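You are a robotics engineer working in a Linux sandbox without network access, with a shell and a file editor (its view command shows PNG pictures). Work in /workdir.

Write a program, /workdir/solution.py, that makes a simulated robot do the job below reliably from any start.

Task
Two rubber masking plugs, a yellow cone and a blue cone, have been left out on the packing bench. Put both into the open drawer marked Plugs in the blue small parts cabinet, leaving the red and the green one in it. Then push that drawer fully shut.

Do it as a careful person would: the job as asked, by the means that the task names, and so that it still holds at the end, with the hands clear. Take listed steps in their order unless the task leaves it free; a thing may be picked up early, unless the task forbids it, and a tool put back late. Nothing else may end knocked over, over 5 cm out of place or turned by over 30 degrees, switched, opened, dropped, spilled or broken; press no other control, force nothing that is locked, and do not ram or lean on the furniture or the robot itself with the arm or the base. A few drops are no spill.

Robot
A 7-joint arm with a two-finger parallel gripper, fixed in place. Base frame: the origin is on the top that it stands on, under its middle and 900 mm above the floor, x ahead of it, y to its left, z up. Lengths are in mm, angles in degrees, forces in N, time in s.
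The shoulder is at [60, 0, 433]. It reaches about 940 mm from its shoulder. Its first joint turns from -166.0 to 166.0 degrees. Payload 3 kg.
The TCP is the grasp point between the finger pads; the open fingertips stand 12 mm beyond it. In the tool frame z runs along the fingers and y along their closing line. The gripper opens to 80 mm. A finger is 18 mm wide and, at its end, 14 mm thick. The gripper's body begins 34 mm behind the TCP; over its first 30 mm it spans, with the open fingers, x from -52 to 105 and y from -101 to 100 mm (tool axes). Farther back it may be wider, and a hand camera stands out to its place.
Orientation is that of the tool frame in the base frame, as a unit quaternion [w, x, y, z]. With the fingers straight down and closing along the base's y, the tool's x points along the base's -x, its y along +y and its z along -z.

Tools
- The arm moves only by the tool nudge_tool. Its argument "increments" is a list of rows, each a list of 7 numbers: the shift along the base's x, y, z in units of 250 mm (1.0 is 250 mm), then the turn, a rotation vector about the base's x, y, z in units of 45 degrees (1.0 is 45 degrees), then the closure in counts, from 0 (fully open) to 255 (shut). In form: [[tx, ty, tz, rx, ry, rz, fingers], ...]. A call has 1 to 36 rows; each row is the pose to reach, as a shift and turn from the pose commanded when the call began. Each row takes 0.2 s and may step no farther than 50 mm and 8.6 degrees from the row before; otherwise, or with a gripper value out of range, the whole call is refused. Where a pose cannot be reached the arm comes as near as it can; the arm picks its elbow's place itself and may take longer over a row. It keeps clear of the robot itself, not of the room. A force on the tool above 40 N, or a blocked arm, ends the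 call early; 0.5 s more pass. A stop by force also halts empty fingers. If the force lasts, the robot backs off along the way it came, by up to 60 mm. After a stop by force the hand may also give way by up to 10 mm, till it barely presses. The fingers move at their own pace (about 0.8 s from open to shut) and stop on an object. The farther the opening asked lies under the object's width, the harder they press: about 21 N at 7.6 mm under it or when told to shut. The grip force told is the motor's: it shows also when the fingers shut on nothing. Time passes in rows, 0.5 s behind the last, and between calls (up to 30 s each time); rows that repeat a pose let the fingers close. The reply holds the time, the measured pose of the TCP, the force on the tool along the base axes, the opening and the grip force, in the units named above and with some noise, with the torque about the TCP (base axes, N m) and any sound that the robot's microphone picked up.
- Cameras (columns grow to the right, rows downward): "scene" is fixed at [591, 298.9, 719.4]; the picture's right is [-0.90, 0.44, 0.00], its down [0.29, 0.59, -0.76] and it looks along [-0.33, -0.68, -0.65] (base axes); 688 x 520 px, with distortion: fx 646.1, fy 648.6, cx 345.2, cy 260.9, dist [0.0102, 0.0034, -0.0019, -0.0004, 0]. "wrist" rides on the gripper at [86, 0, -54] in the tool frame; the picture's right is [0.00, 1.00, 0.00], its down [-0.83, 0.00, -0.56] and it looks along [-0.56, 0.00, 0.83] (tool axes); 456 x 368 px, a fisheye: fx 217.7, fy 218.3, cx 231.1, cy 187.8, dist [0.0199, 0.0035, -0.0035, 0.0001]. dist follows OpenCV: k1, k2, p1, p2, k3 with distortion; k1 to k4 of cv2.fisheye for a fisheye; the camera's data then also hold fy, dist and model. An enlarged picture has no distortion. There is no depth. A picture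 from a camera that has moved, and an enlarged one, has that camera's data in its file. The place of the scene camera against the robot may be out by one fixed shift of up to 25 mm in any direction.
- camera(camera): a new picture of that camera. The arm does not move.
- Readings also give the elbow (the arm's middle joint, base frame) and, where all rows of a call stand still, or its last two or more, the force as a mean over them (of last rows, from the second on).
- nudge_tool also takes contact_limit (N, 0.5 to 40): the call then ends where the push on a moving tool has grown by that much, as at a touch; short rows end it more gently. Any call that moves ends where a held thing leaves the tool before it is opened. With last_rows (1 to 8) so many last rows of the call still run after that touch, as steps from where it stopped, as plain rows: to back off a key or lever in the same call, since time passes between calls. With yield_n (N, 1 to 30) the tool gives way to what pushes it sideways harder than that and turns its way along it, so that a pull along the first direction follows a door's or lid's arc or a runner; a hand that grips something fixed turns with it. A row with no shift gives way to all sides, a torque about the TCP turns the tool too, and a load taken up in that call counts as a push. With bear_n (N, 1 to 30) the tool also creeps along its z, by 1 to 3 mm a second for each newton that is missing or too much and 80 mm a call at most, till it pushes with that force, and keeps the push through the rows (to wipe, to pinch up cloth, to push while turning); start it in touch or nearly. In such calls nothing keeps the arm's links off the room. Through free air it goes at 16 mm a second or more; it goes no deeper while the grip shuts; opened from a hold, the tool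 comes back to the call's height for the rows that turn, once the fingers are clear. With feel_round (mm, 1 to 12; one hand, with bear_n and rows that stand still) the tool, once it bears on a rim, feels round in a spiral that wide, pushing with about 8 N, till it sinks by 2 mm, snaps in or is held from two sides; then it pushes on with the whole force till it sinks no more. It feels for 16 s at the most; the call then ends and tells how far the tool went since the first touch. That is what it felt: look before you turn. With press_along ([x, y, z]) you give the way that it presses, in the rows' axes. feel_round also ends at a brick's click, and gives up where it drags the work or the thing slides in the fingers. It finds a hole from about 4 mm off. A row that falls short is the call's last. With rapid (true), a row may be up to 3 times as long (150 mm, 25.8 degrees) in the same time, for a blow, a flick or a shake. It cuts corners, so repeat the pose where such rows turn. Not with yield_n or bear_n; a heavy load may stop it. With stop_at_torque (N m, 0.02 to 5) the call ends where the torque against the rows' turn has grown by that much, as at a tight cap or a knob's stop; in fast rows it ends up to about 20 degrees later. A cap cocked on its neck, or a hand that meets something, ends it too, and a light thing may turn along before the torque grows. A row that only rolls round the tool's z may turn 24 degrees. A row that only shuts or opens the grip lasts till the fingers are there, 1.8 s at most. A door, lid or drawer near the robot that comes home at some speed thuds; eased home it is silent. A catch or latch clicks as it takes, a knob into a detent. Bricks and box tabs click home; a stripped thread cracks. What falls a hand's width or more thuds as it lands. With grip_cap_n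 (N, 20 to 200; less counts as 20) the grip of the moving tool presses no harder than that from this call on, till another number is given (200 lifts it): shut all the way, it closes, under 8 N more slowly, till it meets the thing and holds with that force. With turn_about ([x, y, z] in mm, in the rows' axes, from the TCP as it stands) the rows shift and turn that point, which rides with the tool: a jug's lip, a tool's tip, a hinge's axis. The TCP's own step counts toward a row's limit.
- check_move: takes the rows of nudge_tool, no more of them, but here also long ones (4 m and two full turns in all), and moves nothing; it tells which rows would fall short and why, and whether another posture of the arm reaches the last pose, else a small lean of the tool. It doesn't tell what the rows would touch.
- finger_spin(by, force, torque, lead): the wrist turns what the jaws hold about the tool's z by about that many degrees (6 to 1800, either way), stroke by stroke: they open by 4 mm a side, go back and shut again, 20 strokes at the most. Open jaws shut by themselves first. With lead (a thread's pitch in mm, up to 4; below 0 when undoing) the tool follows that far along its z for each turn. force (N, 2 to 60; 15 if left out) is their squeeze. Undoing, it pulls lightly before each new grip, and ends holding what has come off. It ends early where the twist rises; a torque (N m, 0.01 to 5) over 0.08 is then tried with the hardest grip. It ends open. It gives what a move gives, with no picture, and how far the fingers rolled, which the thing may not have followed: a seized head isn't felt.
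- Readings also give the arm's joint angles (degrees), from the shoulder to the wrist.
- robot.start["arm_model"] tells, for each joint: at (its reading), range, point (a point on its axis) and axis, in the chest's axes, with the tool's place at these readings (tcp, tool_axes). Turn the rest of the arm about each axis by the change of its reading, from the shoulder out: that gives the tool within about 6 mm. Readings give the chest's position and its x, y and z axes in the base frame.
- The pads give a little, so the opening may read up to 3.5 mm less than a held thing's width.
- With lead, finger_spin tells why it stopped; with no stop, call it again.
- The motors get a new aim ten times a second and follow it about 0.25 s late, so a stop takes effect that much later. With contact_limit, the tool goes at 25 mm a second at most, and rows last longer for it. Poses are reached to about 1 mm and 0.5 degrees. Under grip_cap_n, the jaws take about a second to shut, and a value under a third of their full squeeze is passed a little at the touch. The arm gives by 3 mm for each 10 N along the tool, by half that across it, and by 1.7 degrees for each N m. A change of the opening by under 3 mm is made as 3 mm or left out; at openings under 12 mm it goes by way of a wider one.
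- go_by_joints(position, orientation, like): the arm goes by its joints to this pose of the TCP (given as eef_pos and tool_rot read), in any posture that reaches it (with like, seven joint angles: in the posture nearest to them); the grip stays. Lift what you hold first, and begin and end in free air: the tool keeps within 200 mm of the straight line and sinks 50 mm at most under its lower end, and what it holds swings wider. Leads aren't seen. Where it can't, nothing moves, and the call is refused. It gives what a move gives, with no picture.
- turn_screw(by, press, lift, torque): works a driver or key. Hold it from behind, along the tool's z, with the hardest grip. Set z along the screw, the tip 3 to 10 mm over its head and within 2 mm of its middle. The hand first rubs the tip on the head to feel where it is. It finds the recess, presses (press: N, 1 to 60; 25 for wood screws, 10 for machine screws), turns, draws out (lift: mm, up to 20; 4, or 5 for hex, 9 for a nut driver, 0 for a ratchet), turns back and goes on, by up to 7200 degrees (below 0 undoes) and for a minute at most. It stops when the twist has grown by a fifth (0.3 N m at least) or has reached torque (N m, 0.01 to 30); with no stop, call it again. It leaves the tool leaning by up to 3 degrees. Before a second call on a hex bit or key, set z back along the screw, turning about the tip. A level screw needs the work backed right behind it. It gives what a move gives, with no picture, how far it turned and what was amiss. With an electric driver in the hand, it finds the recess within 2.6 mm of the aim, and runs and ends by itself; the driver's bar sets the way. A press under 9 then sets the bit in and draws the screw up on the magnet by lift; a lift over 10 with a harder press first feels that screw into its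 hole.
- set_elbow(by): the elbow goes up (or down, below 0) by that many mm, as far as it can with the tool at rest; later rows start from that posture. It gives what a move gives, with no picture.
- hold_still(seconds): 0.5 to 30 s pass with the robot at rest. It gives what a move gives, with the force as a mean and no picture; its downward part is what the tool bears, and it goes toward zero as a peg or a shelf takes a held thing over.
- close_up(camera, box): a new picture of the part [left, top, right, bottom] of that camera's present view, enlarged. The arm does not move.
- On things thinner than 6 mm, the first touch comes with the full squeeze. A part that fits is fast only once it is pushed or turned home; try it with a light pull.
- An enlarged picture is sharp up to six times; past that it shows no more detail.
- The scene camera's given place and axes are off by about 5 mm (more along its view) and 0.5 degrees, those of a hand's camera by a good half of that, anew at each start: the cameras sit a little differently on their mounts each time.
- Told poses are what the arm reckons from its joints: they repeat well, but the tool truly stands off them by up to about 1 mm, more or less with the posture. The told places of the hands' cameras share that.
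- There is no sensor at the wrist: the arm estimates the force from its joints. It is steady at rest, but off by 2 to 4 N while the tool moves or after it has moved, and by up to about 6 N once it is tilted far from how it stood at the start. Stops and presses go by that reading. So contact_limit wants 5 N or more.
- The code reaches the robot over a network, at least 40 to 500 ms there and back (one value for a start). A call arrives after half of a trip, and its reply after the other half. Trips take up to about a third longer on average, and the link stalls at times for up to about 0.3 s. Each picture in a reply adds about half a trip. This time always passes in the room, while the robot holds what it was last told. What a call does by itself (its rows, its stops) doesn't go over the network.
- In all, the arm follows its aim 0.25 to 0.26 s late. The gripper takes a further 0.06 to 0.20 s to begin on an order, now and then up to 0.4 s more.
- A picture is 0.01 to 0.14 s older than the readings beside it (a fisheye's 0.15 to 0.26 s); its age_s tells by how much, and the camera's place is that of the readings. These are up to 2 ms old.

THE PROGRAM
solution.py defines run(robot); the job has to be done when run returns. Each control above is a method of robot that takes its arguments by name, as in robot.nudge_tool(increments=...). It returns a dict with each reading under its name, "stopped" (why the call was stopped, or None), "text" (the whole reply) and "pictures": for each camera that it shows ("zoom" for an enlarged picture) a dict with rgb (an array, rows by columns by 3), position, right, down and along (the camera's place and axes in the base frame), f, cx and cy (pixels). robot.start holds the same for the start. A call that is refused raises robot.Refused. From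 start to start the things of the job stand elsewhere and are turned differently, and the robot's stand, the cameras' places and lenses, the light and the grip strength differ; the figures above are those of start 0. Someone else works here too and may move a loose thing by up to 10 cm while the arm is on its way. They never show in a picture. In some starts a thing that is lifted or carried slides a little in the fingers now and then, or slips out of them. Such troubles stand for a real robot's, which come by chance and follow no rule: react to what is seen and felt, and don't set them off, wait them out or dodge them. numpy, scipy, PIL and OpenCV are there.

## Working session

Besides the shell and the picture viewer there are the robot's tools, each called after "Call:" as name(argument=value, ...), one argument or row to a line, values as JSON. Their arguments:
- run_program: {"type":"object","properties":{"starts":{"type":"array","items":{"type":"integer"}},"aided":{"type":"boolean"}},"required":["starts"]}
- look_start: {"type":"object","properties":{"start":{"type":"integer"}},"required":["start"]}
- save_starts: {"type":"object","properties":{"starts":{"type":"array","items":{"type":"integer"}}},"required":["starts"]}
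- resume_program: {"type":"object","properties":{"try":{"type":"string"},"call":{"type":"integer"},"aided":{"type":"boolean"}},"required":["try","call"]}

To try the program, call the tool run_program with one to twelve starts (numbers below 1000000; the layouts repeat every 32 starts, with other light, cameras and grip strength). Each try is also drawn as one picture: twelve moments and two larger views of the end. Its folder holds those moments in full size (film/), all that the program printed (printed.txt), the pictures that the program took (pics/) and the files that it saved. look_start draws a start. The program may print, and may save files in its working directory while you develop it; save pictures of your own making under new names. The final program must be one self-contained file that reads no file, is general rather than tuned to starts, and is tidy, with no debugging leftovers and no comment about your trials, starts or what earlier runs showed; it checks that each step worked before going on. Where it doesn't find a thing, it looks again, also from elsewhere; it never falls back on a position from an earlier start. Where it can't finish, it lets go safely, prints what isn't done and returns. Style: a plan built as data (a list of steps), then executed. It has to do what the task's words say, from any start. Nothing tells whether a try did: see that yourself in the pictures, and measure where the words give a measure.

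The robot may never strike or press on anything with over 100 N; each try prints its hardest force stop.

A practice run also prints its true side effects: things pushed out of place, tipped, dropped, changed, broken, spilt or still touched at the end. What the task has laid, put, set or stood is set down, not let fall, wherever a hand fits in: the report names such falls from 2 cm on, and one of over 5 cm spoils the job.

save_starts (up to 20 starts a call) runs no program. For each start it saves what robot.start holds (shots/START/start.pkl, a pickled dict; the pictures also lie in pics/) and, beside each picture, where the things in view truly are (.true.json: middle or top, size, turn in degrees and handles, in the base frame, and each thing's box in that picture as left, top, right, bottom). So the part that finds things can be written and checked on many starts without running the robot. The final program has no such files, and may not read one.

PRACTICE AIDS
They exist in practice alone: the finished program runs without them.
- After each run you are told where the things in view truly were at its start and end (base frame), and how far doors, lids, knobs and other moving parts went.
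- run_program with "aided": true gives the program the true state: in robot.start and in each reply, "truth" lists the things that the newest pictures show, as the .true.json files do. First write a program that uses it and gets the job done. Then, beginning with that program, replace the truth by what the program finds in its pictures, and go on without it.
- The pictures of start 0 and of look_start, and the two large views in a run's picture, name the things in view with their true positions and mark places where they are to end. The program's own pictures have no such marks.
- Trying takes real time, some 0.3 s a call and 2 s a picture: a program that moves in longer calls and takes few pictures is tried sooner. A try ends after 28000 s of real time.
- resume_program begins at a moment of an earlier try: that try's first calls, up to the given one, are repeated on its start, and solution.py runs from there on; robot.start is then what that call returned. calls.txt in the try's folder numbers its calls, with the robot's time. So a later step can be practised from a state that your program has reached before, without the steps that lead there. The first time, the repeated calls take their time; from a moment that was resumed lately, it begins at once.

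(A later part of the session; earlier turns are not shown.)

```bash
cd /workdir; cat > summ.py <<'EOF'
import json,pickle,glob,os,numpy as np
for s in sorted(int(x) for x in os.listdir('shots')):
    st=pickle.load(open(f'shots/{s}/start.pkl','rb'))
    T=json.load(open(f'shots/{s}/pics/000_scene.true.json'))['things']
    p=st['pictures']['scene']
    print('==',s,'eef',st['eef_pos'],st['tool_rot'],'cam',p['position'],p['along'],p['f'],p['rgb'].shape, 'chest',st['chest position'])
    for t in T:
        if 'drawer' in t['name'] and t.get('now',0)==0: continue
        print('    ',{k:v for k,v in t.items() if k not in('moves',)})
EOF
python3 summ.py
```

```text
== 0 eef [305.8, -368.0, 412.0] [0.0, 0.0, 1.0, 0.0] cam [591.  298.9 719.4] [-0.3339 -0.6785 -0.6544] 646.1 (520, 688, 3) chest [-0.2, -0.1, 432.9]
     {'name': 'masking cone', 'centre': [159.0, -74.0, 13.0], 'size': [22.0, 22.0, 26.0], 'yaw': -170.0, 'tilt': 0, 'foot_top_z': [0.0, 26.0], 'box': [515, 391, 533, 415]}
     {'name': 'parts plugs', 'top': [513.0, -245.0, 21.0], 'size': [100.0, 170.0], 'yaw': 180.0}
     {'name': 'masking cone', 'centre': [365.0, -154.0, 13.0], 'size': [22.0, 22.0, 26.0], 'yaw': 130.0, 'tilt': 0, 'foot_top_z': [0.0, 26.0], 'box': [348, 404, 365, 429]}
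     {'name': 'plugs parts drawer', 'centre': [513.0, -211.0, 40.0], 'handles': [[513.0, -112.0, 39.0]], 'axis': [0.0, 1.0, 0.0], 'now': 130.0, 'shut_open': [0.0, 152.0], 'box': [159, 333, 311, 495]}
     {'name': 'spray nozzle', 'centre': [188.0, -337.0, 128.0], 'size': [34.0, 29.0, 42.0], 'yaw': 168.0, 'tilt': 0, 'foot_top_z': [107.0, 149.0], 'box': [397, 225, 417, 233]}
== 1 eef [268.1, -332.1, 341.4] [0.0, 0.0, 1.0, 0.0] cam [ 598.3 -288.2  713. ] [-0.6823 -0.0912 -0.7254] 689.4 (520, 688, 3) chest [-0.0, -0.0, 433.1]
     {'name': 'masking cone', 'centre': [9.0, -251.0, 13.0], 'size': [22.0, 22.0, 26.0], 'yaw': 127.0, 'tilt': 0, 'foot_top_z': [0.0, 26.0], 'box': [435, 290, 452, 314]}
     {'name': 'parts plugs', 'top': [154.0, -501.0, 21.0], 'size': [100.0, 170.0], 'yaw': 135.0}
     {'name': 'masking cone', 'centre': [98.0, -334.0, 13.0], 'size': [22.0, 22.0, 26.0], 'yaw': -42.0, 'tilt': 0, 'foot_top_z': [0.0, 26.0], 'box': [364, 338, 381, 363]}
     {'name': 'plugs parts drawer', 'centre': [178.0, -477.0, 40.0], 'handles': [[248.0, -406.0, 39.0]], 'axis': [0.71, 0.71, 0.0], 'now': 130.0, 'shut_open': [0.0, 152.0], 'box': [148, 293, 332, 472]}
     {'name': 'packing paper wad', 'centre': [366.0, -316.0, 21.0], 'corners': [[381.0, -281.0, 29.0], [341.0, -276.0, 23.0], [341.0, -351.0, 12.0], [393.0, -351.0, 25.0]], 'top_z': 45.0}
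     {'name': 'masking cone', 'centre': [185.0, -474.0, 34.0], 'size': [22.0, 22.0, 26.0], 'yaw': 135.0, 'tilt': 0, 'foot_top_z': [21.0, 47.0], 'box': [234, 373, 253, 400]}
     {'name': 'sample box', 'centre': [168.0, -140.0, 22.0], 'size': [75.0, 110.0, 44.0], 'yaw': 125.0, 'tilt': 0, 'foot_top_z': [0.0, 44.0], 'box': [480, 355, 603, 479]}
     {'name': 'masking cone', 'centre': [125.0, -528.0, 34.0], 'size': [22.0, 22.0, 26.0], 'yaw': 132.0, 'tilt': 0, 'foot_top_z': [21.0, 47.0], 'box': [202, 326, 220, 352]}
== 2 eef [479.9, 184.6, 314.0] [0.0, 0.0, 1.0, 0.0] cam [796.5 -82.2 773. ] [-0.6361  0.0702 -0.7684] 689.4 (520, 688, 3) chest [0.1, -0.1, 432.9]
     {'name': 'masking cone', 'centre': [220.0, -131.0, 13.0], 'size': [22.0, 22.0, 26.0], 'yaw': 69.0, 'tilt': 0, 'foot_top_z': [0.0, 26.0], 'box': [252, 282, 268, 304]}
     {'name': 'parts plugs', 'top': [413.0, -245.0, 21.0], 'size': [100.0, 170.0], 'yaw': 180.0}
     {'name': 'masking cone', 'centre': [316.0, -33.0, 13.0], 'size': [22.0, 22.0, 26.0], 'yaw': -81.0, 'tilt': 0, 'foot_top_z': [0.0, 26.0], 'box': [329, 333, 345, 356]}
     {'name': 'plugs parts drawer', 'centre': [413.0, -211.0, 40.0], 'handles': [[413.0, -112.0, 39.0]], 'axis': [0.0, 1.0, 0.0], 'now': 130.0, 'shut_open': [0.0, 152.0], 'box': [117, 329, 283, 486]}
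     {'name': 'packing paper wad', 'centre': [432.0, 35.0, 21.0], 'corners': [[418.0, 71.0, 29.0], [387.0, 45.0, 23.0], [439.0, -7.0, 12.0], [476.0, 30.0, 25.0]], 'top_z': 45.0, 'box': [369, 378, 432, 452]}
     {'name': 'shipping carton', 'centre': [710.0, -10.0, 50.0], 'size': [240.0, 180.0, 100.0], 'yaw': 180.0, 'tilt': 0, 'foot_top_z': [0.0, 100.0]}
     {'name': 'sample box', 'centre': [195.0, 20.0, 22.0], 'size': [75.0, 110.0, 44.0], 'yaw': 170.0, 'tilt': 0, 'foot_top_z': [0.0, 44.0], 'box': [324, 233, 406, 296]}
== 3 eef [-25.9, 524.8, 378.3] [0.0, 0.0, 1.0, 0.001] cam [196.6 886.7 683.2] [-0.1574 -0.7404 -0.6535] 689.4 (520, 688, 3) chest [0.1, -0.0, 433.1]
     {'name': 'masking cone', 'centre': [155.0, 106.0, 13.0], 'size': [22.0, 22.0, 26.0], 'yaw': -20.0, 'tilt': 0, 'foot_top_z': [0.0, 26.0], 'box': [265, 250, 280, 273]}
     {'name': 'parts plugs', 'top': [245.0, 413.0, 21.0], 'size': [100.0, 170.0], 'yaw': -90.0}
     {'name': 'masking cone', 'centre': [76.0, 293.0, 13.0], 'size': [22.0, 22.0, 26.0], 'yaw': 0.0, 'tilt': 0, 'foot_top_z': [0.0, 26.0], 'box': [343, 334, 360, 359]}
     {'name': 'plugs parts drawer', 'centre': [211.0, 413.0, 40.0], 'handles': [[112.0, 413.0, 39.0]], 'axis': [-1.0, 0.0, 0.0], 'now': 130.0, 'shut_open': [0.0, 152.0], 'box': [186, 334, 352, 495]}
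     {'name': 'packing paper wad', 'centre': [-35.0, 432.0, 21.0], 'corners': [[-71.0, 418.0, 29.0], [-46.0, 386.0, 23.0], [7.0, 439.0, 12.0], [-30.0, 476.0, 25.0]], 'top_z': 45.0, 'box': [435, 378, 499, 450]}
     {'name': 'shipping carton', 'centre': [10.0, 710.0, 50.0], 'size': [240.0, 180.0, 100.0], 'yaw': -90.0, 'tilt': 0, 'foot_top_z': [0.0, 100.0], 'box': [438, 494, 602, 523]}
     {'name': 'masking cone', 'centre': [204.0, 416.0, 34.0], 'size': [22.0, 22.0, 26.0], 'yaw': -90.0, 'tilt': 0, 'foot_top_z': [21.0, 47.0], 'box': [252, 418, 271, 447]}
     {'name': 'sample box', 'centre': [-20.0, 279.0, 22.0], 'size': [75.0, 110.0, 44.0], 'yaw': -100.0, 'tilt': 0, 'foot_top_z': [0.0, 44.0], 'box': [377, 291, 469, 356]}
== 4 eef [440.2, -203.0, 379.2] [0.0, -0.001, 1.0, 0.001] cam [ 612.2 -560.8  771.9] [-0.6084  0.2322 -0.7589] 689.4 (520, 688, 3) chest [-0.1, -0.0, 433.0]
     {'name': 'masking cone', 'centre': [73.0, -269.0, 13.0], 'size': [22.0, 22.0, 26.0], 'yaw': 177.0, 'tilt': 0, 'foot_top_z': [0.0, 26.0], 'box': [399, 261, 414, 284]}
     {'name': 'parts plugs', 'top': [190.0, -536.0, 21.0], 'size': [100.0, 170.0], 'yaw': 135.0}
     {'name': 'masking cone', 'centre': [135.0, -262.0, 13.0], 'size': [22.0, 22.0, 26.0], 'yaw': -31.0, 'tilt': 0, 'foot_top_z': [0.0, 26.0], 'box': [422, 292, 438, 315]}
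     {'name': 'plugs parts drawer', 'centre': [213.0, -512.0, 40.0], 'handles': [[284.0, -442.0, 39.0]], 'axis': [0.71, 0.71, 0.0], 'now': 130.0, 'shut_open': [0.0, 152.0], 'box': [158, 326, 359, 495]}
     {'name': 'packing paper wad', 'centre': [401.0, -352.0, 21.0], 'corners': [[416.0, -316.0, 29.0], [376.0, -312.0, 23.0], [376.0, -386.0, 12.0], [429.0, -386.0, 25.0]], 'top_z': 45.0, 'box': [422, 468, 501, 523]}
     {'name': 'sample box', 'centre': [214.0, -186.0, 22.0], 'size': [75.0, 110.0, 44.0], 'yaw': 125.0, 'tilt': 0, 'foot_top_z': [0.0, 44.0], 'box': [459, 280, 567, 377]}
== 5 eef [503.2, -0.0, 411.8] [0.0, 0.0, 1.0, 0.0] cam [207.3 739.9 577.5] [ 0.1737 -0.8337 -0.5242] 581.9 (520, 688, 3) chest [-0.0, 0.1, 432.9]
     {'name': 'masking cone', 'centre': [319.0, 145.0, 13.0], 'size': [22.0, 22.0, 26.0], 'yaw': 160.0, 'tilt': 0, 'foot_top_z': [0.0, 26.0], 'box': [345, 357, 360, 380]}
     {'name': 'parts plugs', 'top': [536.0, 189.0, 21.0], 'size': [100.0, 170.0], 'yaw': -135.0}
     {'name': 'masking cone', 'centre': [354.0, 305.0, 13.0], 'size': [22.0, 22.0, 26.0], 'yaw': 47.0, 'tilt': 0, 'foot_top_z': [0.0, 26.0], 'box': [290, 441, 308, 469]}
     {'name': 'plugs parts drawer', 'centre': [512.0, 213.0, 40.0], 'handles': [[442.0, 283.0, 39.0]], 'axis': [-0.71, 0.71, 0.0], 'now': 130.0, 'shut_open': [0.0, 152.0], 'box': [129, 297, 279, 440]}
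     {'name': 'spray nozzle', 'centre': [371.0, -106.0, 128.0], 'size': [34.0, 29.0, 42.0], 'yaw': -147.0, 'tilt': 0, 'foot_top_z': [107.0, 149.0], 'box': [344, 199, 356, 206]}
     {'name': 'spray nozzle', 'centre': [427.0, -164.0, 128.0], 'size': [34.0, 29.0, 42.0], 'yaw': -131.0, 'tilt': 0, 'foot_top_z': [107.0, 149.0], 'box': [328, 190, 336, 208]}
== 6 eef [493.2, 148.8, 301.9] [0.0, 0.0, 1.0, 0.0] cam [ 982.2 -147.5  604.9] [-0.792   0.1261 -0.5974] 639.8 (520, 688, 3) chest [0.1, 0.1, 433.1]
     {'name': 'masking cone', 'centre': [128.0, -143.0, 13.0], 'size': [22.0, 22.0, 26.0], 'yaw': 111.0, 'tilt': 0, 'foot_top_z': [0.0, 26.0], 'box': [263, 223, 277, 243]}
     {'name': 'parts plugs', 'top': [513.0, -245.0, 21.0], 'size': [100.0, 170.0], 'yaw': 180.0}
     {'name': 'masking cone', 'centre': [350.0, -134.0, 13.0], 'size': [22.0, 22.0, 26.0], 'yaw': -48.0, 'tilt': 0, 'foot_top_z': [0.0, 26.0], 'box': [279, 315, 294, 339]}
     {'name': 'plugs parts drawer', 'centre': [513.0, -211.0, 40.0], 'handles': [[513.0, -112.0, 39.0]], 'axis': [0.0, 1.0, 0.0], 'now': 130.0, 'shut_open': [0.0, 152.0], 'box': [146, 326, 323, 490]}
     {'name': 'packing paper wad', 'centre': [532.0, 35.0, 21.0], 'corners': [[518.0, 71.0, 29.0], [487.0, 45.0, 23.0], [539.0, -7.0, 12.0], [576.0, 30.0, 25.0]], 'top_z': 45.0, 'box': [412, 378, 478, 451]}
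     {'name': 'sample box', 'centre': [248.0, 20.0, 22.0], 'size': [75.0, 110.0, 44.0], 'yaw': 170.0, 'tilt': 0, 'foot_top_z': [0.0, 44.0], 'box': [347, 237, 426, 292]}
     {'name': 'shipping carton', 'centre': [810.0, -10.0, 50.0], 'size': [240.0, 180.0, 100.0], 'yaw': 180.0, 'tilt': 0, 'foot_top_z': [0.0, 100.0], 'box': [367, 495, 573, 523]}
     {'name': 'masking cone', 'centre': [516.0, -204.0, 34.0], 'size': [22.0, 22.0, 26.0], 'yaw': -180.0, 'tilt': 0, 'foot_top_z': [21.0, 47.0], 'box': [223, 409, 243, 439]}
== 7 eef [486.0, -232.6, 320.4] [0.0, 0.0, 1.0, 0.0] cam [ 615.1 -532.   785.3] [-0.6057  0.1927 -0.772 ] 689.4 (520, 688, 3) chest [0.2, -0.0, 433.0]
     {'name': 'masking cone', 'centre': [81.0, -188.0, 13.0], 'size': [22.0, 22.0, 26.0], 'yaw': 143.0, 'tilt': 0, 'foot_top_z': [0.0, 26.0], 'box': [450, 259, 465, 281]}
     {'name': 'parts plugs', 'top': [190.0, -536.0, 21.0], 'size': [100.0, 170.0], 'yaw': 135.0}
     {'name': 'masking cone', 'centre': [107.0, -370.0, 13.0], 'size': [22.0, 22.0, 26.0], 'yaw': 94.0, 'tilt': 0, 'foot_top_z': [0.0, 26.0], 'box': [334, 306, 350, 329]}
     {'name': 'plugs parts drawer', 'centre': [213.0, -512.0, 40.0], 'handles': [[284.0, -442.0, 39.0]], 'axis': [0.71, 0.71, 0.0], 'now': 130.0, 'shut_open': [0.0, 152.0], 'box': [131, 330, 344, 499]}
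     {'name': 'packing paper wad', 'centre': [401.0, -352.0, 21.0], 'corners': [[416.0, -316.0, 29.0], [376.0, -312.0, 23.0], [376.0, -386.0, 12.0], [429.0, -386.0, 25.0]], 'top_z': 45.0, 'box': [399, 483, 480, 523]}
     {'name': 'sample box', 'centre': [284.0, -256.0, 22.0], 'size': [75.0, 110.0, 44.0], 'yaw': 125.0, 'tilt': 0, 'foot_top_z': [0.0, 44.0], 'box': [420, 351, 535, 460]}
== 8 eef [195.6, -366.9, 412.2] [0.001, 0.001, 1.0, 0.001] cam [409.8 329.2 733.1] [-0.116  -0.7418 -0.6606] 666.6 (520, 688, 3) chest [-0.1, 0.0, 432.8]
     {'name': 'masking cone', 'centre': [299.0, -176.0, 13.0], 'size': [22.0, 22.0, 26.0], 'yaw': 180.0, 'tilt': 0, 'foot_top_z': [0.0, 26.0], 'box': [362, 400, 379, 424]}
     {'name': 'parts plugs', 'top': [513.0, -245.0, 21.0], 'size': [100.0, 170.0], 'yaw': 180.0}
     {'name': 'masking cone', 'centre': [400.0, -119.0, 13.0], 'size': [22.0, 22.0, 26.0], 'yaw': -97.0, 'tilt': 0, 'foot_top_z': [0.0, 26.0], 'box': [289, 448, 307, 474]}
     {'name': 'plugs parts drawer', 'centre': [513.0, -211.0, 40.0], 'handles': [[513.0, -112.0, 39.0]], 'axis': [0.0, 1.0, 0.0], 'now': 130.0, 'shut_open': [0.0, 152.0], 'box': [121, 323, 269, 474]}
== 9 eef [155.3, -449.3, 332.1] [0.0, 0.001, 1.0, 0.0] cam [ 710.3   92.7 1070.7] [-0.5294 -0.3614 -0.7676] 689.4 (520, 688, 3) chest [-0.0, 0.1, 433.0]
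     {'name': 'masking cone', 'centre': [72.0, -249.0, 13.0], 'size': [22.0, 22.0, 26.0], 'yaw': 85.0, 'tilt': 0, 'foot_top_z': [0.0, 26.0], 'box': [383, 327, 395, 344]}
     {'name': 'parts plugs', 'top': [190.0, -536.0, 21.0], 'size': [100.0, 170.0], 'yaw': 135.0}
     {'name': 'masking cone', 'centre': [226.0, -271.0, 13.0], 'size': [22.0, 22.0, 26.0], 'yaw': 165.0, 'tilt': 0, 'foot_top_z': [0.0, 26.0], 'box': [325, 382, 338, 399]}
     {'name': 'plugs parts drawer', 'centre': [213.0, -512.0, 40.0], 'handles': [[284.0, -442.0, 39.0]], 'axis': [0.71, 0.71, 0.0], 'now': 130.0, 'shut_open': [0.0, 152.0], 'box': [179, 259, 276, 362]}
     {'name': 'masking cone', 'centre': [220.0, -509.0, 34.0], 'size': [22.0, 22.0, 26.0], 'yaw': 135.0, 'tilt': 0, 'foot_top_z': [21.0, 47.0], 'box': [221, 308, 233, 323]}
     {'name': 'masking cone', 'centre': [160.0, -564.0, 34.0], 'size': [22.0, 22.0, 26.0], 'yaw': 132.0, 'tilt': 0, 'foot_top_z': [21.0, 47.0], 'box': [220, 274, 232, 290]}
== 10 eef [486.4, -131.1, 356.7] [0.0, 0.0, 1.0, 0.001] cam [702.  267.1 675.6] [-0.472  -0.5607 -0.6804] 689.4 (520, 688, 3) chest [-0.2, 0.0, 433.0]
     {'name': 'masking cone', 'centre': [352.0, -154.0, 13.0], 'size': [22.0, 22.0, 26.0], 'yaw': -52.0, 'tilt': 0, 'foot_top_z': [0.0, 26.0], 'box': [329, 326, 346, 351]}
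     {'name': 'parts plugs', 'top': [513.0, -245.0, 21.0], 'size': [100.0, 170.0], 'yaw': 180.0}
     {'name': 'masking cone', 'centre': [455.0, -58.0, 13.0], 'size': [22.0, 22.0, 26.0], 'yaw': 144.0, 'tilt': 0, 'foot_top_z': [0.0, 26.0], 'box': [311, 423, 331, 452]}
     {'name': 'plugs parts drawer', 'centre': [513.0, -211.0, 40.0], 'handles': [[513.0, -112.0, 39.0]], 'axis': [0.0, 1.0, 0.0], 'now': 130.0, 'shut_open': [0.0, 152.0], 'box': [102, 280, 289, 454]}
     {'name': 'masking cone', 'centre': [516.0, -204.0, 34.0], 'size': [22.0, 22.0, 26.0], 'yaw': -180.0, 'tilt': 0, 'foot_top_z': [21.0, 47.0], 'box': [190, 358, 210, 384]}
     {'name': 'masking cone', 'centre': [512.0, -285.0, 34.0], 'size': [22.0, 22.0, 26.0], 'yaw': 177.0, 'tilt': 0, 'foot_top_z': [21.0, 47.0], 'box': [158, 316, 178, 342]}
== 11 eef [358.7, 363.6, 307.0] [0.0, 0.0, 1.0, 0.0] cam [669.3 642.5 601.3] [-0.418  -0.6983 -0.581 ] 689.4 (520, 688, 3) chest [0.1, 0.1, 433.0]
     {'name': 'masking cone', 'centre': [300.0, 65.0, 13.0], 'size': [22.0, 22.0, 26.0], 'yaw': 171.0, 'tilt': 0, 'foot_top_z': [0.0, 26.0], 'box': [348, 297, 365, 322]}
     {'name': 'parts plugs', 'top': [536.0, 189.0, 21.0], 'size': [100.0, 170.0], 'yaw': -135.0}
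     {'name': 'masking cone', 'centre': [397.0, 252.0, 13.0], 'size': [22.0, 22.0, 26.0], 'yaw': -92.0, 'tilt': 0, 'foot_top_z': [0.0, 26.0], 'box': [359, 422, 380, 452]}
     {'name': 'plugs parts drawer', 'centre': [512.0, 213.0, 40.0], 'handles': [[442.0, 283.0, 39.0]], 'axis': [-0.71, 0.71, 0.0], 'now': 130.0, 'shut_open': [0.0, 152.0], 'box': [140, 359, 360, 523]}
     {'name': 'packing paper wad', 'centre': [352.0, 401.0, 21.0], 'corners': [[316.0, 416.0, 29.0], [312.0, 376.0, 23.0], [386.0, 376.0, 12.0], [386.0, 428.0, 25.0]], 'top_z': 45.0, 'box': [449, 473, 539, 523]}
     {'name': 'sample box', 'centre': [255.0, 283.0, 22.0], 'size': [75.0, 110.0, 44.0], 'yaw': -145.0, 'tilt': 0, 'foot_top_z': [0.0, 44.0], 'box': [435, 349, 553, 451]}
     {'name': 'masking cone', 'centre': [509.0, 220.0, 34.0], 'size': [22.0, 22.0, 26.0], 'yaw': -135.0, 'tilt': 0, 'foot_top_z': [21.0, 47.0], 'box': [250, 431, 271, 462]}
     {'name': 'masking cone', 'centre': [564.0, 160.0, 34.0], 'size': [22.0, 22.0, 26.0], 'yaw': -138.0, 'tilt': 0, 'foot_top_z': [21.0, 47.0], 'box': [178, 413, 199, 444]}
     {'name': 'shipping carton', 'centre': [580.0, 566.0, 50.0], 'size': [240.0, 180.0, 100.0], 'yaw': -135.0, 'tilt': 0, 'foot_top_z': [0.0, 100.0]}
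== 12 eef [506.2, -15.1, 383.2] [0.0, 0.0, 1.0, 0.0] cam [172.9 319.5 745.7] [ 0.2795 -0.6311 -0.7236] 689.4 (520, 688, 3) chest [0.2, -0.1, 432.9]
     {'name': 'masking cone', 'centre': [385.0, -92.0, 13.0], 'size': [22.0, 22.0, 26.0], 'yaw': -102.0, 'tilt': 0, 'foot_top_z': [0.0, 26.0], 'box': [310, 375, 327, 400]}
     {'name': 'parts plugs', 'top': [563.0, -195.0, 21.0], 'size': [100.0, 170.0], 'yaw': 180.0}
     {'name': 'masking cone', 'centre': [446.0, -92.0, 13.0], 'size': [22.0, 22.0, 26.0], 'yaw': -28.0, 'tilt': 0, 'foot_top_z': [0.0, 26.0], 'box': [267, 359, 284, 383]}
     {'name': 'plugs parts drawer', 'centre': [563.0, -161.0, 40.0], 'handles': [[563.0, -62.0, 39.0]], 'axis': [0.0, 1.0, 0.0], 'now': 130.0, 'shut_open': [0.0, 152.0], 'box': [133, 219, 303, 358]}
     {'name': 'masking cone', 'centre': [566.0, -154.0, 34.0], 'size': [22.0, 22.0, 26.0], 'yaw': -180.0, 'tilt': 0, 'foot_top_z': [21.0, 47.0], 'box': [210, 283, 227, 307]}
     {'name': 'packing paper wad', 'centre': [582.0, 85.0, 21.0], 'corners': [[568.0, 121.0, 29.0], [537.0, 95.0, 23.0], [589.0, 43.0, 12.0], [626.0, 80.0, 25.0]], 'top_z': 45.0, 'box': [62, 402, 124, 480]}
     {'name': 'sample box', 'centre': [380.0, 18.0, 22.0], 'size': [75.0, 110.0, 44.0], 'yaw': 170.0, 'tilt': 0, 'foot_top_z': [0.0, 44.0], 'box': [219, 399, 334, 523]}
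== 13 eef [-92.5, -476.4, 412.1] [0.0, 0.0, 1.0, 0.0] cam [ 761.4 -353.4  641.3] [-0.8315 -0.0016 -0.5555] 612.7 (520, 688, 3) chest [0.1, -0.1, 432.9]
     {'name': 'masking cone', 'centre': [146.0, -146.0, 13.0], 'size': [22.0, 22.0, 26.0], 'yaw': -32.0, 'tilt': 0, 'foot_top_z': [0.0, 26.0], 'box': [485, 376, 501, 401]}
     {'name': 'parts plugs', 'top': [190.0, -536.0, 21.0], 'size': [100.0, 170.0], 'yaw': 135.0}
     {'name': 'masking cone', 'centre': [193.0, -370.0, 13.0], 'size': [22.0, 22.0, 26.0], 'yaw': -17.0, 'tilt': 0, 'foot_top_z': [0.0, 26.0], 'box': [323, 401, 340, 427]}
     {'name': 'plugs parts drawer', 'centre': [213.0, -512.0, 40.0], 'handles': [[284.0, -442.0, 39.0]], 'axis': [0.71, 0.71, 0.0], 'now': 130.0, 'shut_open': [0.0, 152.0], 'box': [127, 340, 302, 495]}
     {'name': 'hex bolt', 'centre': [-46.0, -542.0, 283.0], 'size': [30.0, 11.0, 11.0], 'yaw': 147.0, 'tilt': 23, 'foot_top_z': [274.0, 292.0], 'box': [210, 144, 219, 148]}
     {'name': 'small hex bolt', 'centre': [71.0, -658.0, 283.0], 'size': [25.0, 9.0, 9.0], 'yaw': 146.0, 'tilt': 23, 'foot_top_z': [275.0, 290.0], 'box': [89, 182, 109, 190]}
     {'name': 'spray nozzle', 'centre': [-105.0, -371.0, 128.0], 'size': [34.0, 29.0, 42.0], 'yaw': 123.0, 'tilt': 0, 'foot_top_z': [107.0, 149.0], 'box': [327, 216, 342, 225]}
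== 14 eef [468.7, 125.5, 384.7] [0.0, -0.001, 1.0, 0.0] cam [969.6  45.  631.1] [-0.8005 -0.1737 -0.5736] 689.4 (520, 688, 3) chest [0.2, 0.0, 432.9]
     {'name': 'masking cone', 'centre': [225.0, -184.0, 13.0], 'size': [22.0, 22.0, 26.0], 'yaw': -170.0, 'tilt': 0, 'foot_top_z': [0.0, 26.0], 'box': [294, 275, 310, 296]}
     {'name': 'parts plugs', 'top': [513.0, -245.0, 21.0], 'size': [100.0, 170.0], 'yaw': 180.0}
     {'name': 'masking cone', 'centre': [374.0, -110.0, 13.0], 'size': [22.0, 22.0, 26.0], 'yaw': -155.0, 'tilt': 0, 'foot_top_z': [0.0, 26.0], 'box': [319, 351, 336, 377]}
     {'name': 'plugs parts drawer', 'centre': [513.0, -211.0, 40.0], 'handles': [[513.0, -112.0, 39.0]], 'axis': [0.0, 1.0, 0.0], 'now': 130.0, 'shut_open': [0.0, 152.0], 'box': [97, 344, 306, 508]}
     {'name': 'packing paper wad', 'centre': [532.0, 35.0, 21.0], 'corners': [[518.0, 71.0, 29.0], [487.0, 45.0, 23.0], [539.0, -7.0, 12.0], [576.0, 30.0, 25.0]], 'top_z': 45.0, 'box': [386, 443, 466, 523]}
     {'name': 'sample box', 'centre': [289.0, 20.0, 22.0], 'size': [75.0, 110.0, 44.0], 'yaw': 170.0, 'tilt': 0, 'foot_top_z': [0.0, 44.0], 'box': [389, 289, 489, 369]}
== 15 eef [119.7, -420.3, 362.2] [-0.001, 0.0, 1.0, 0.0] cam [455.7  11.8 752.2] [-0.5002 -0.3734 -0.7813] 689.4 (520, 688, 3) chest [-0.0, 0.2, 433.0]
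     {'name': 'masking cone', 'centre': [243.0, -268.0, 13.0], 'size': [22.0, 22.0, 26.0], 'yaw': -96.0, 'tilt': 0, 'foot_top_z': [0.0, 26.0], 'box': [244, 402, 263, 428]}
     {'name': 'parts plugs', 'top': [119.0, -465.0, 21.0], 'size': [100.0, 170.0], 'yaw': 135.0}
     {'name': 'masking cone', 'centre': [227.0, -325.0, 13.0], 'size': [22.0, 22.0, 26.0], 'yaw': -98.0, 'tilt': 0, 'foot_top_z': [0.0, 26.0], 'box': [217, 366, 236, 391]}
     {'name': 'plugs parts drawer', 'centre': [143.0, -441.0, 40.0], 'handles': [[213.0, -371.0, 39.0]], 'axis': [0.71, 0.71, 0.0], 'now': 130.0, 'shut_open': [0.0, 152.0], 'box': [123, 198, 269, 344]}
     {'name': 'masking cone', 'centre': [149.0, -438.0, 34.0], 'size': [22.0, 22.0, 26.0], 'yaw': 135.0, 'tilt': 0, 'foot_top_z': [21.0, 47.0], 'box': [191, 266, 209, 287]}
     {'name': 'masking cone', 'centre': [89.0, -493.0, 34.0], 'size': [22.0, 22.0, 26.0], 'yaw': 132.0, 'tilt': 0, 'foot_top_z': [21.0, 47.0], 'box': [194, 219, 211, 242]}
== 16 eef [474.5, 99.2, 410.7] [0.0, 0.0, 1.0, 0.0] cam [207.8 494.  673.7] [ 0.1864 -0.7648 -0.6167] 689.4 (520, 688, 3) chest [0.0, 0.0, 433.0]
     {'name': 'masking cone', 'centre': [319.0, -42.0, 13.0], 'size': [22.0, 22.0, 26.0], 'yaw': 136.0, 'tilt': 0, 'foot_top_z': [0.0, 26.0], 'box': [358, 393, 376, 420]}
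     {'name': 'parts plugs', 'top': [563.0, -195.0, 21.0], 'size': [100.0, 170.0], 'yaw': 180.0}
     {'name': 'masking cone', 'centre': [368.0, -126.0, 13.0], 'size': [22.0, 22.0, 26.0], 'yaw': 170.0, 'tilt': 0, 'foot_top_z': [0.0, 26.0], 'box': [336, 338, 352, 363]}
     {'name': 'plugs parts drawer', 'centre': [563.0, -161.0, 40.0], 'handles': [[563.0, -62.0, 39.0]], 'axis': [0.0, 1.0, 0.0], 'now': 130.0, 'shut_open': [0.0, 152.0], 'box': [129, 226, 282, 351]}
     {'name': 'packing paper wad', 'centre': [582.0, 85.0, 21.0], 'corners': [[568.0, 121.0, 29.0], [537.0, 95.0, 23.0], [589.0, 43.0, 12.0], [626.0, 80.0, 25.0]], 'top_z': 45.0, 'box': [77, 406, 148, 478]}
     {'name': 'sample box', 'centre': [298.0, 70.0, 22.0], 'size': [75.0, 110.0, 44.0], 'yaw': 170.0, 'tilt': 0, 'foot_top_z': [0.0, 44.0], 'box': [309, 423, 415, 523]}
== 17 eef [309.3, -361.5, 333.5] [0.0, -0.001, 1.0, 0.0] cam [ 695.5 -223.8  675.3] [-0.7375 -0.1773 -0.6516] 689.4 (520, 688, 3) chest [-0.1, -0.1, 433.1]
     {'name': 'masking cone', 'centre': [148.0, -317.0, 13.0], 'size': [22.0, 22.0, 26.0], 'yaw': 93.0, 'tilt': 0, 'foot_top_z': [0.0, 26.0], 'box': [379, 354, 397, 380]}
     {'name': 'parts plugs', 'top': [225.0, -571.0, 21.0], 'size': [100.0, 170.0], 'yaw': 135.0}
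     {'name': 'masking cone', 'centre': [199.0, -423.0, 13.0], 'size': [22.0, 22.0, 26.0], 'yaw': 77.0, 'tilt': 0, 'foot_top_z': [0.0, 26.0], 'box': [284, 370, 303, 396]}
     {'name': 'plugs parts drawer', 'centre': [249.0, -547.0, 40.0], 'handles': [[319.0, -477.0, 39.0]], 'axis': [0.71, 0.71, 0.0], 'now': 130.0, 'shut_open': [0.0, 152.0], 'box': [93, 294, 265, 470]}
     {'name': 'packing paper wad', 'centre': [437.0, -387.0, 21.0], 'corners': [[452.0, -351.0, 29.0], [412.0, -347.0, 23.0], [411.0, -421.0, 12.0], [464.0, -421.0, 25.0]], 'top_z': 45.0}
     {'name': 'sample box', 'centre': [255.0, -226.0, 22.0], 'size': [75.0, 110.0, 44.0], 'yaw': 125.0, 'tilt': 0, 'foot_top_z': [0.0, 44.0], 'box': [399, 391, 513, 518]}
     {'name': 'masking cone', 'centre': [256.0, -544.0, 34.0], 'size': [22.0, 22.0, 26.0], 'yaw': 135.0, 'tilt': 0, 'foot_top_z': [21.0, 47.0], 'box': [167, 376, 186, 398]}
     {'name': 'small hex bolt', 'centre': [106.0, -693.0, 283.0], 'size': [25.0, 9.0, 9.0], 'yaw': 146.0, 'tilt': 23, 'foot_top_z': [275.0, 290.0], 'box': [58, 110, 82, 120]}
     {'name': 'masking cone', 'centre': [196.0, -599.0, 34.0], 'size': [22.0, 22.0, 26.0], 'yaw': 132.0, 'tilt': 0, 'foot_top_z': [21.0, 47.0], 'box': [146, 330, 165, 355]}
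== 18 eef [492.6, 235.0, 337.9] [-0.001, 0.0, 1.0, 0.0] cam [ 25.6 549.2 629.2] [ 0.4869 -0.737  -0.4689] 689.4 (520, 688, 3) chest [0.0, -0.0, 433.1]
     {'name': 'masking cone', 'centre': [347.0, -42.0, 13.0], 'size': [22.0, 22.0, 26.0], 'yaw': -42.0, 'tilt': 0, 'foot_top_z': [0.0, 26.0], 'box': [372, 431, 388, 456]}
     {'name': 'parts plugs', 'top': [513.0, -245.0, 21.0], 'size': [100.0, 170.0], 'yaw': 180.0}
     {'name': 'masking cone', 'centre': [402.0, -84.0, 13.0], 'size': [22.0, 22.0, 26.0], 'yaw': -126.0, 'tilt': 0, 'foot_top_z': [0.0, 26.0], 'box': [353, 397, 369, 422]}
     {'name': 'plugs parts drawer', 'centre': [513.0, -211.0, 40.0], 'handles': [[513.0, -112.0, 39.0]], 'axis': [0.0, 1.0, 0.0], 'now': 130.0, 'shut_open': [0.0, 152.0], 'box': [277, 270, 418, 378]}
     {'name': 'packing paper wad', 'centre': [532.0, 35.0, 21.0], 'corners': [[518.0, 71.0, 29.0], [487.0, 45.0, 23.0], [539.0, -7.0, 12.0], [576.0, 30.0, 25.0]], 'top_z': 45.0, 'box': [202, 383, 255, 447]}
     {'name': 'sample box', 'centre': [330.0, 73.0, 22.0], 'size': [75.0, 110.0, 44.0], 'yaw': 170.0, 'tilt': 0, 'foot_top_z': [0.0, 44.0], 'box': [284, 447, 398, 523]}
== 19 eef [280.7, 421.2, 331.2] [0.0, 0.0, 1.0, 0.0] cam [544.7 484.1 809.2] [-0.2972 -0.5006 -0.813 ] 689.4 (520, 688, 3) chest [0.1, 0.0, 433.0]
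     {'name': 'masking cone', 'centre': [144.0, 57.0, 13.0], 'size': [22.0, 22.0, 26.0], 'yaw': -93.0, 'tilt': 0, 'foot_top_z': [0.0, 26.0], 'box': [426, 251, 441, 273]}
     {'name': 'parts plugs', 'top': [465.0, 119.0, 21.0], 'size': [100.0, 170.0], 'yaw': -135.0}
     {'name': 'masking cone', 'centre': [298.0, 189.0, 13.0], 'size': [22.0, 22.0, 26.0], 'yaw': -46.0, 'tilt': 0, 'foot_top_z': [0.0, 26.0], 'box': [384, 377, 401, 401]}
     {'name': 'plugs parts drawer', 'centre': [441.0, 142.0, 40.0], 'handles': [[371.0, 213.0, 39.0]], 'axis': [-0.71, 0.71, 0.0], 'now': 130.0, 'shut_open': [0.0, 152.0], 'box': [167, 337, 361, 492]}
     {'name': 'packing paper wad', 'centre': [281.0, 331.0, 21.0], 'corners': [[246.0, 345.0, 29.0], [241.0, 305.0, 23.0], [316.0, 305.0, 12.0], [316.0, 358.0, 25.0]], 'top_z': 45.0, 'box': [434, 438, 509, 515]}
     {'name': 'shipping carton', 'centre': [509.0, 495.0, 50.0], 'size': [240.0, 180.0, 100.0], 'yaw': -135.0, 'tilt': 0, 'foot_top_z': [0.0, 100.0]}
     {'name': 'sample box', 'centre': [178.0, 206.0, 22.0], 'size': [75.0, 110.0, 44.0], 'yaw': -145.0, 'tilt': 0, 'foot_top_z': [0.0, 44.0], 'box': [428, 304, 535, 400]}
     {'name': 'masking cone', 'centre': [438.0, 149.0, 34.0], 'size': [22.0, 22.0, 26.0], 'yaw': -135.0, 'tilt': 0, 'foot_top_z': [21.0, 47.0], 'box': [267, 399, 285, 423]}
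== 20 eef [159.5, -354.6, 408.9] [0.0, 0.0, 1.0, 0.0] cam [ 551.3 -609.3  789. ] [-0.5151  0.3064 -0.8005] 689.4 (520, 688, 3) chest [0.0, 0.1, 432.9]
     {'name': 'masking cone', 'centre': [178.0, -280.0, 13.0], 'size': [22.0, 22.0, 26.0], 'yaw': -175.0, 'tilt': 0, 'foot_top_z': [0.0, 26.0], 'box': [410, 305, 426, 329]}
     {'name': 'parts plugs', 'top': [225.0, -571.0, 21.0], 'size': [100.0, 170.0], 'yaw': 135.0}
     {'name': 'masking cone', 'centre': [184.0, -399.0, 13.0], 'size': [22.0, 22.0, 26.0], 'yaw': -80.0, 'tilt': 0, 'foot_top_z': [0.0, 26.0], 'box': [335, 350, 352, 373]}
     {'name': 'plugs parts drawer', 'centre': [249.0, -548.0, 40.0], 'handles': [[319.0, -477.0, 39.0]], 'axis': [0.71, 0.71, 0.0], 'now': 130.0, 'shut_open': [0.0, 152.0], 'box': [141, 383, 354, 523]}
     {'name': 'hex bolt', 'centre': [45.0, -521.0, 283.0], 'size': [30.0, 11.0, 11.0], 'yaw': 121.0, 'tilt': 23, 'foot_top_z': [274.0, 292.0]}
     {'name': 'sample box', 'centre': [240.0, -211.0, 22.0], 'size': [75.0, 110.0, 44.0], 'yaw': 125.0, 'tilt': 0, 'foot_top_z': [0.0, 44.0], 'box': [439, 279, 543, 371]}
== 21 eef [131.4, -389.1, 325.2] [-0.001, -0.002, 1.0, -0.001] cam [361.  120.8 780.5] [-0.3398 -0.5426 -0.7682] 689.4 (520, 688, 3) chest [-0.1, -0.0, 433.0]
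     {'name': 'masking cone', 'centre': [18.0, -189.0, 13.0], 'size': [22.0, 22.0, 26.0], 'yaw': 166.0, 'tilt': 0, 'foot_top_z': [0.0, 26.0], 'box': [446, 371, 464, 394]}
     {'name': 'parts plugs', 'top': [119.0, -465.0, 21.0], 'size': [100.0, 170.0], 'yaw': 135.0}
     {'name': 'masking cone', 'centre': [76.0, -325.0, 13.0], 'size': [22.0, 22.0, 26.0], 'yaw': 146.0, 'tilt': 0, 'foot_top_z': [0.0, 26.0], 'box': [349, 314, 366, 338]}
     {'name': 'plugs parts drawer', 'centre': [143.0, -441.0, 40.0], 'handles': [[213.0, -371.0, 39.0]], 'axis': [0.71, 0.71, 0.0], 'now': 130.0, 'shut_open': [0.0, 152.0], 'box': [192, 207, 335, 343]}
     {'name': 'masking cone', 'centre': [149.0, -438.0, 34.0], 'size': [22.0, 22.0, 26.0], 'yaw': 135.0, 'tilt': 0, 'foot_top_z': [21.0, 47.0], 'box': [261, 271, 277, 292]}
     {'name': 'masking cone', 'centre': [90.0, -493.0, 34.0], 'size': [22.0, 22.0, 26.0], 'yaw': 132.0, 'tilt': 0, 'foot_top_z': [21.0, 47.0], 'box': [281, 228, 295, 250]}
```

Call:
save_starts(
  starts=[22,23,24,25,26,27,28,29,30,31],
)

```text
shots/22: start.pkl, pics/000_scene.true.json, pics/000_wrist.true.json
shots/23: start.pkl, pics/000_scene.true.json, pics/000_wrist.true.json
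shots/24: start.pkl, pics/000_scene.true.json, pics/000_wrist.true.json
shots/25: start.pkl, pics/000_scene.true.json, pics/000_wrist.true.json
shots/26: start.pkl, pics/000_scene.true.json, pics/000_wrist.true.json
shots/27: start.pkl, pics/000_scene.true.json, pics/000_wrist.true.json
shots/28: start.pkl, pics/000_scene.true.json, pics/000_wrist.true.json
shots/29: start.pkl, pics/000_scene.true.json, pics/000_wrist.true.json
shots/30: start.pkl, pics/000_scene.true.json, pics/000_wrist.true.json
shots/31: start.pkl, pics/000_scene.true.json, pics/000_wrist.true.json
```

```bash
cd /workdir; mkdir -p v; cat > mont.py <<'EOF'
import pickle,sys,numpy as np,cv2
def mont(ims,cols,name):
    h=max(i.shape[0] for i in ims); w=max(i.shape[1] for i in ims)
    rows=(len(ims)+cols-1)//cols
    M=np.zeros((rows*h,cols*w,3),np.uint8)
    for k,i in enumerate(ims):
        M[k//cols*h:k//cols*h+i.shape[0],k%cols*w:k%cols*w+i.shape[1]]=i
    cv2.imwrite(name,M[:,:,::-1])
if __name__=='__main__':
    cam=sys.argv[1]; ims=[]
    for s in sys.argv[3:]:
        st=pickle.load(open(f'shots/{s}/start.pkl','rb'))
        im=st['pictures'][cam]['rgb'].copy()
        cv2.putText(im,s,(5,25),0,0.9,(255,0,255),2)
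        ims.append(im)
    mont(ims,3 if len(ims)>4 else 2,sys.argv[2])
EOF
python3 mont.py scene v/a.png 0 1 2 3 4 5;python3 mont.py scene v/b.png 6 7 8 9 10 11; python3 mont.py scene v/c.png 12 13 14 15 16 17
```

```text
(no output)
```

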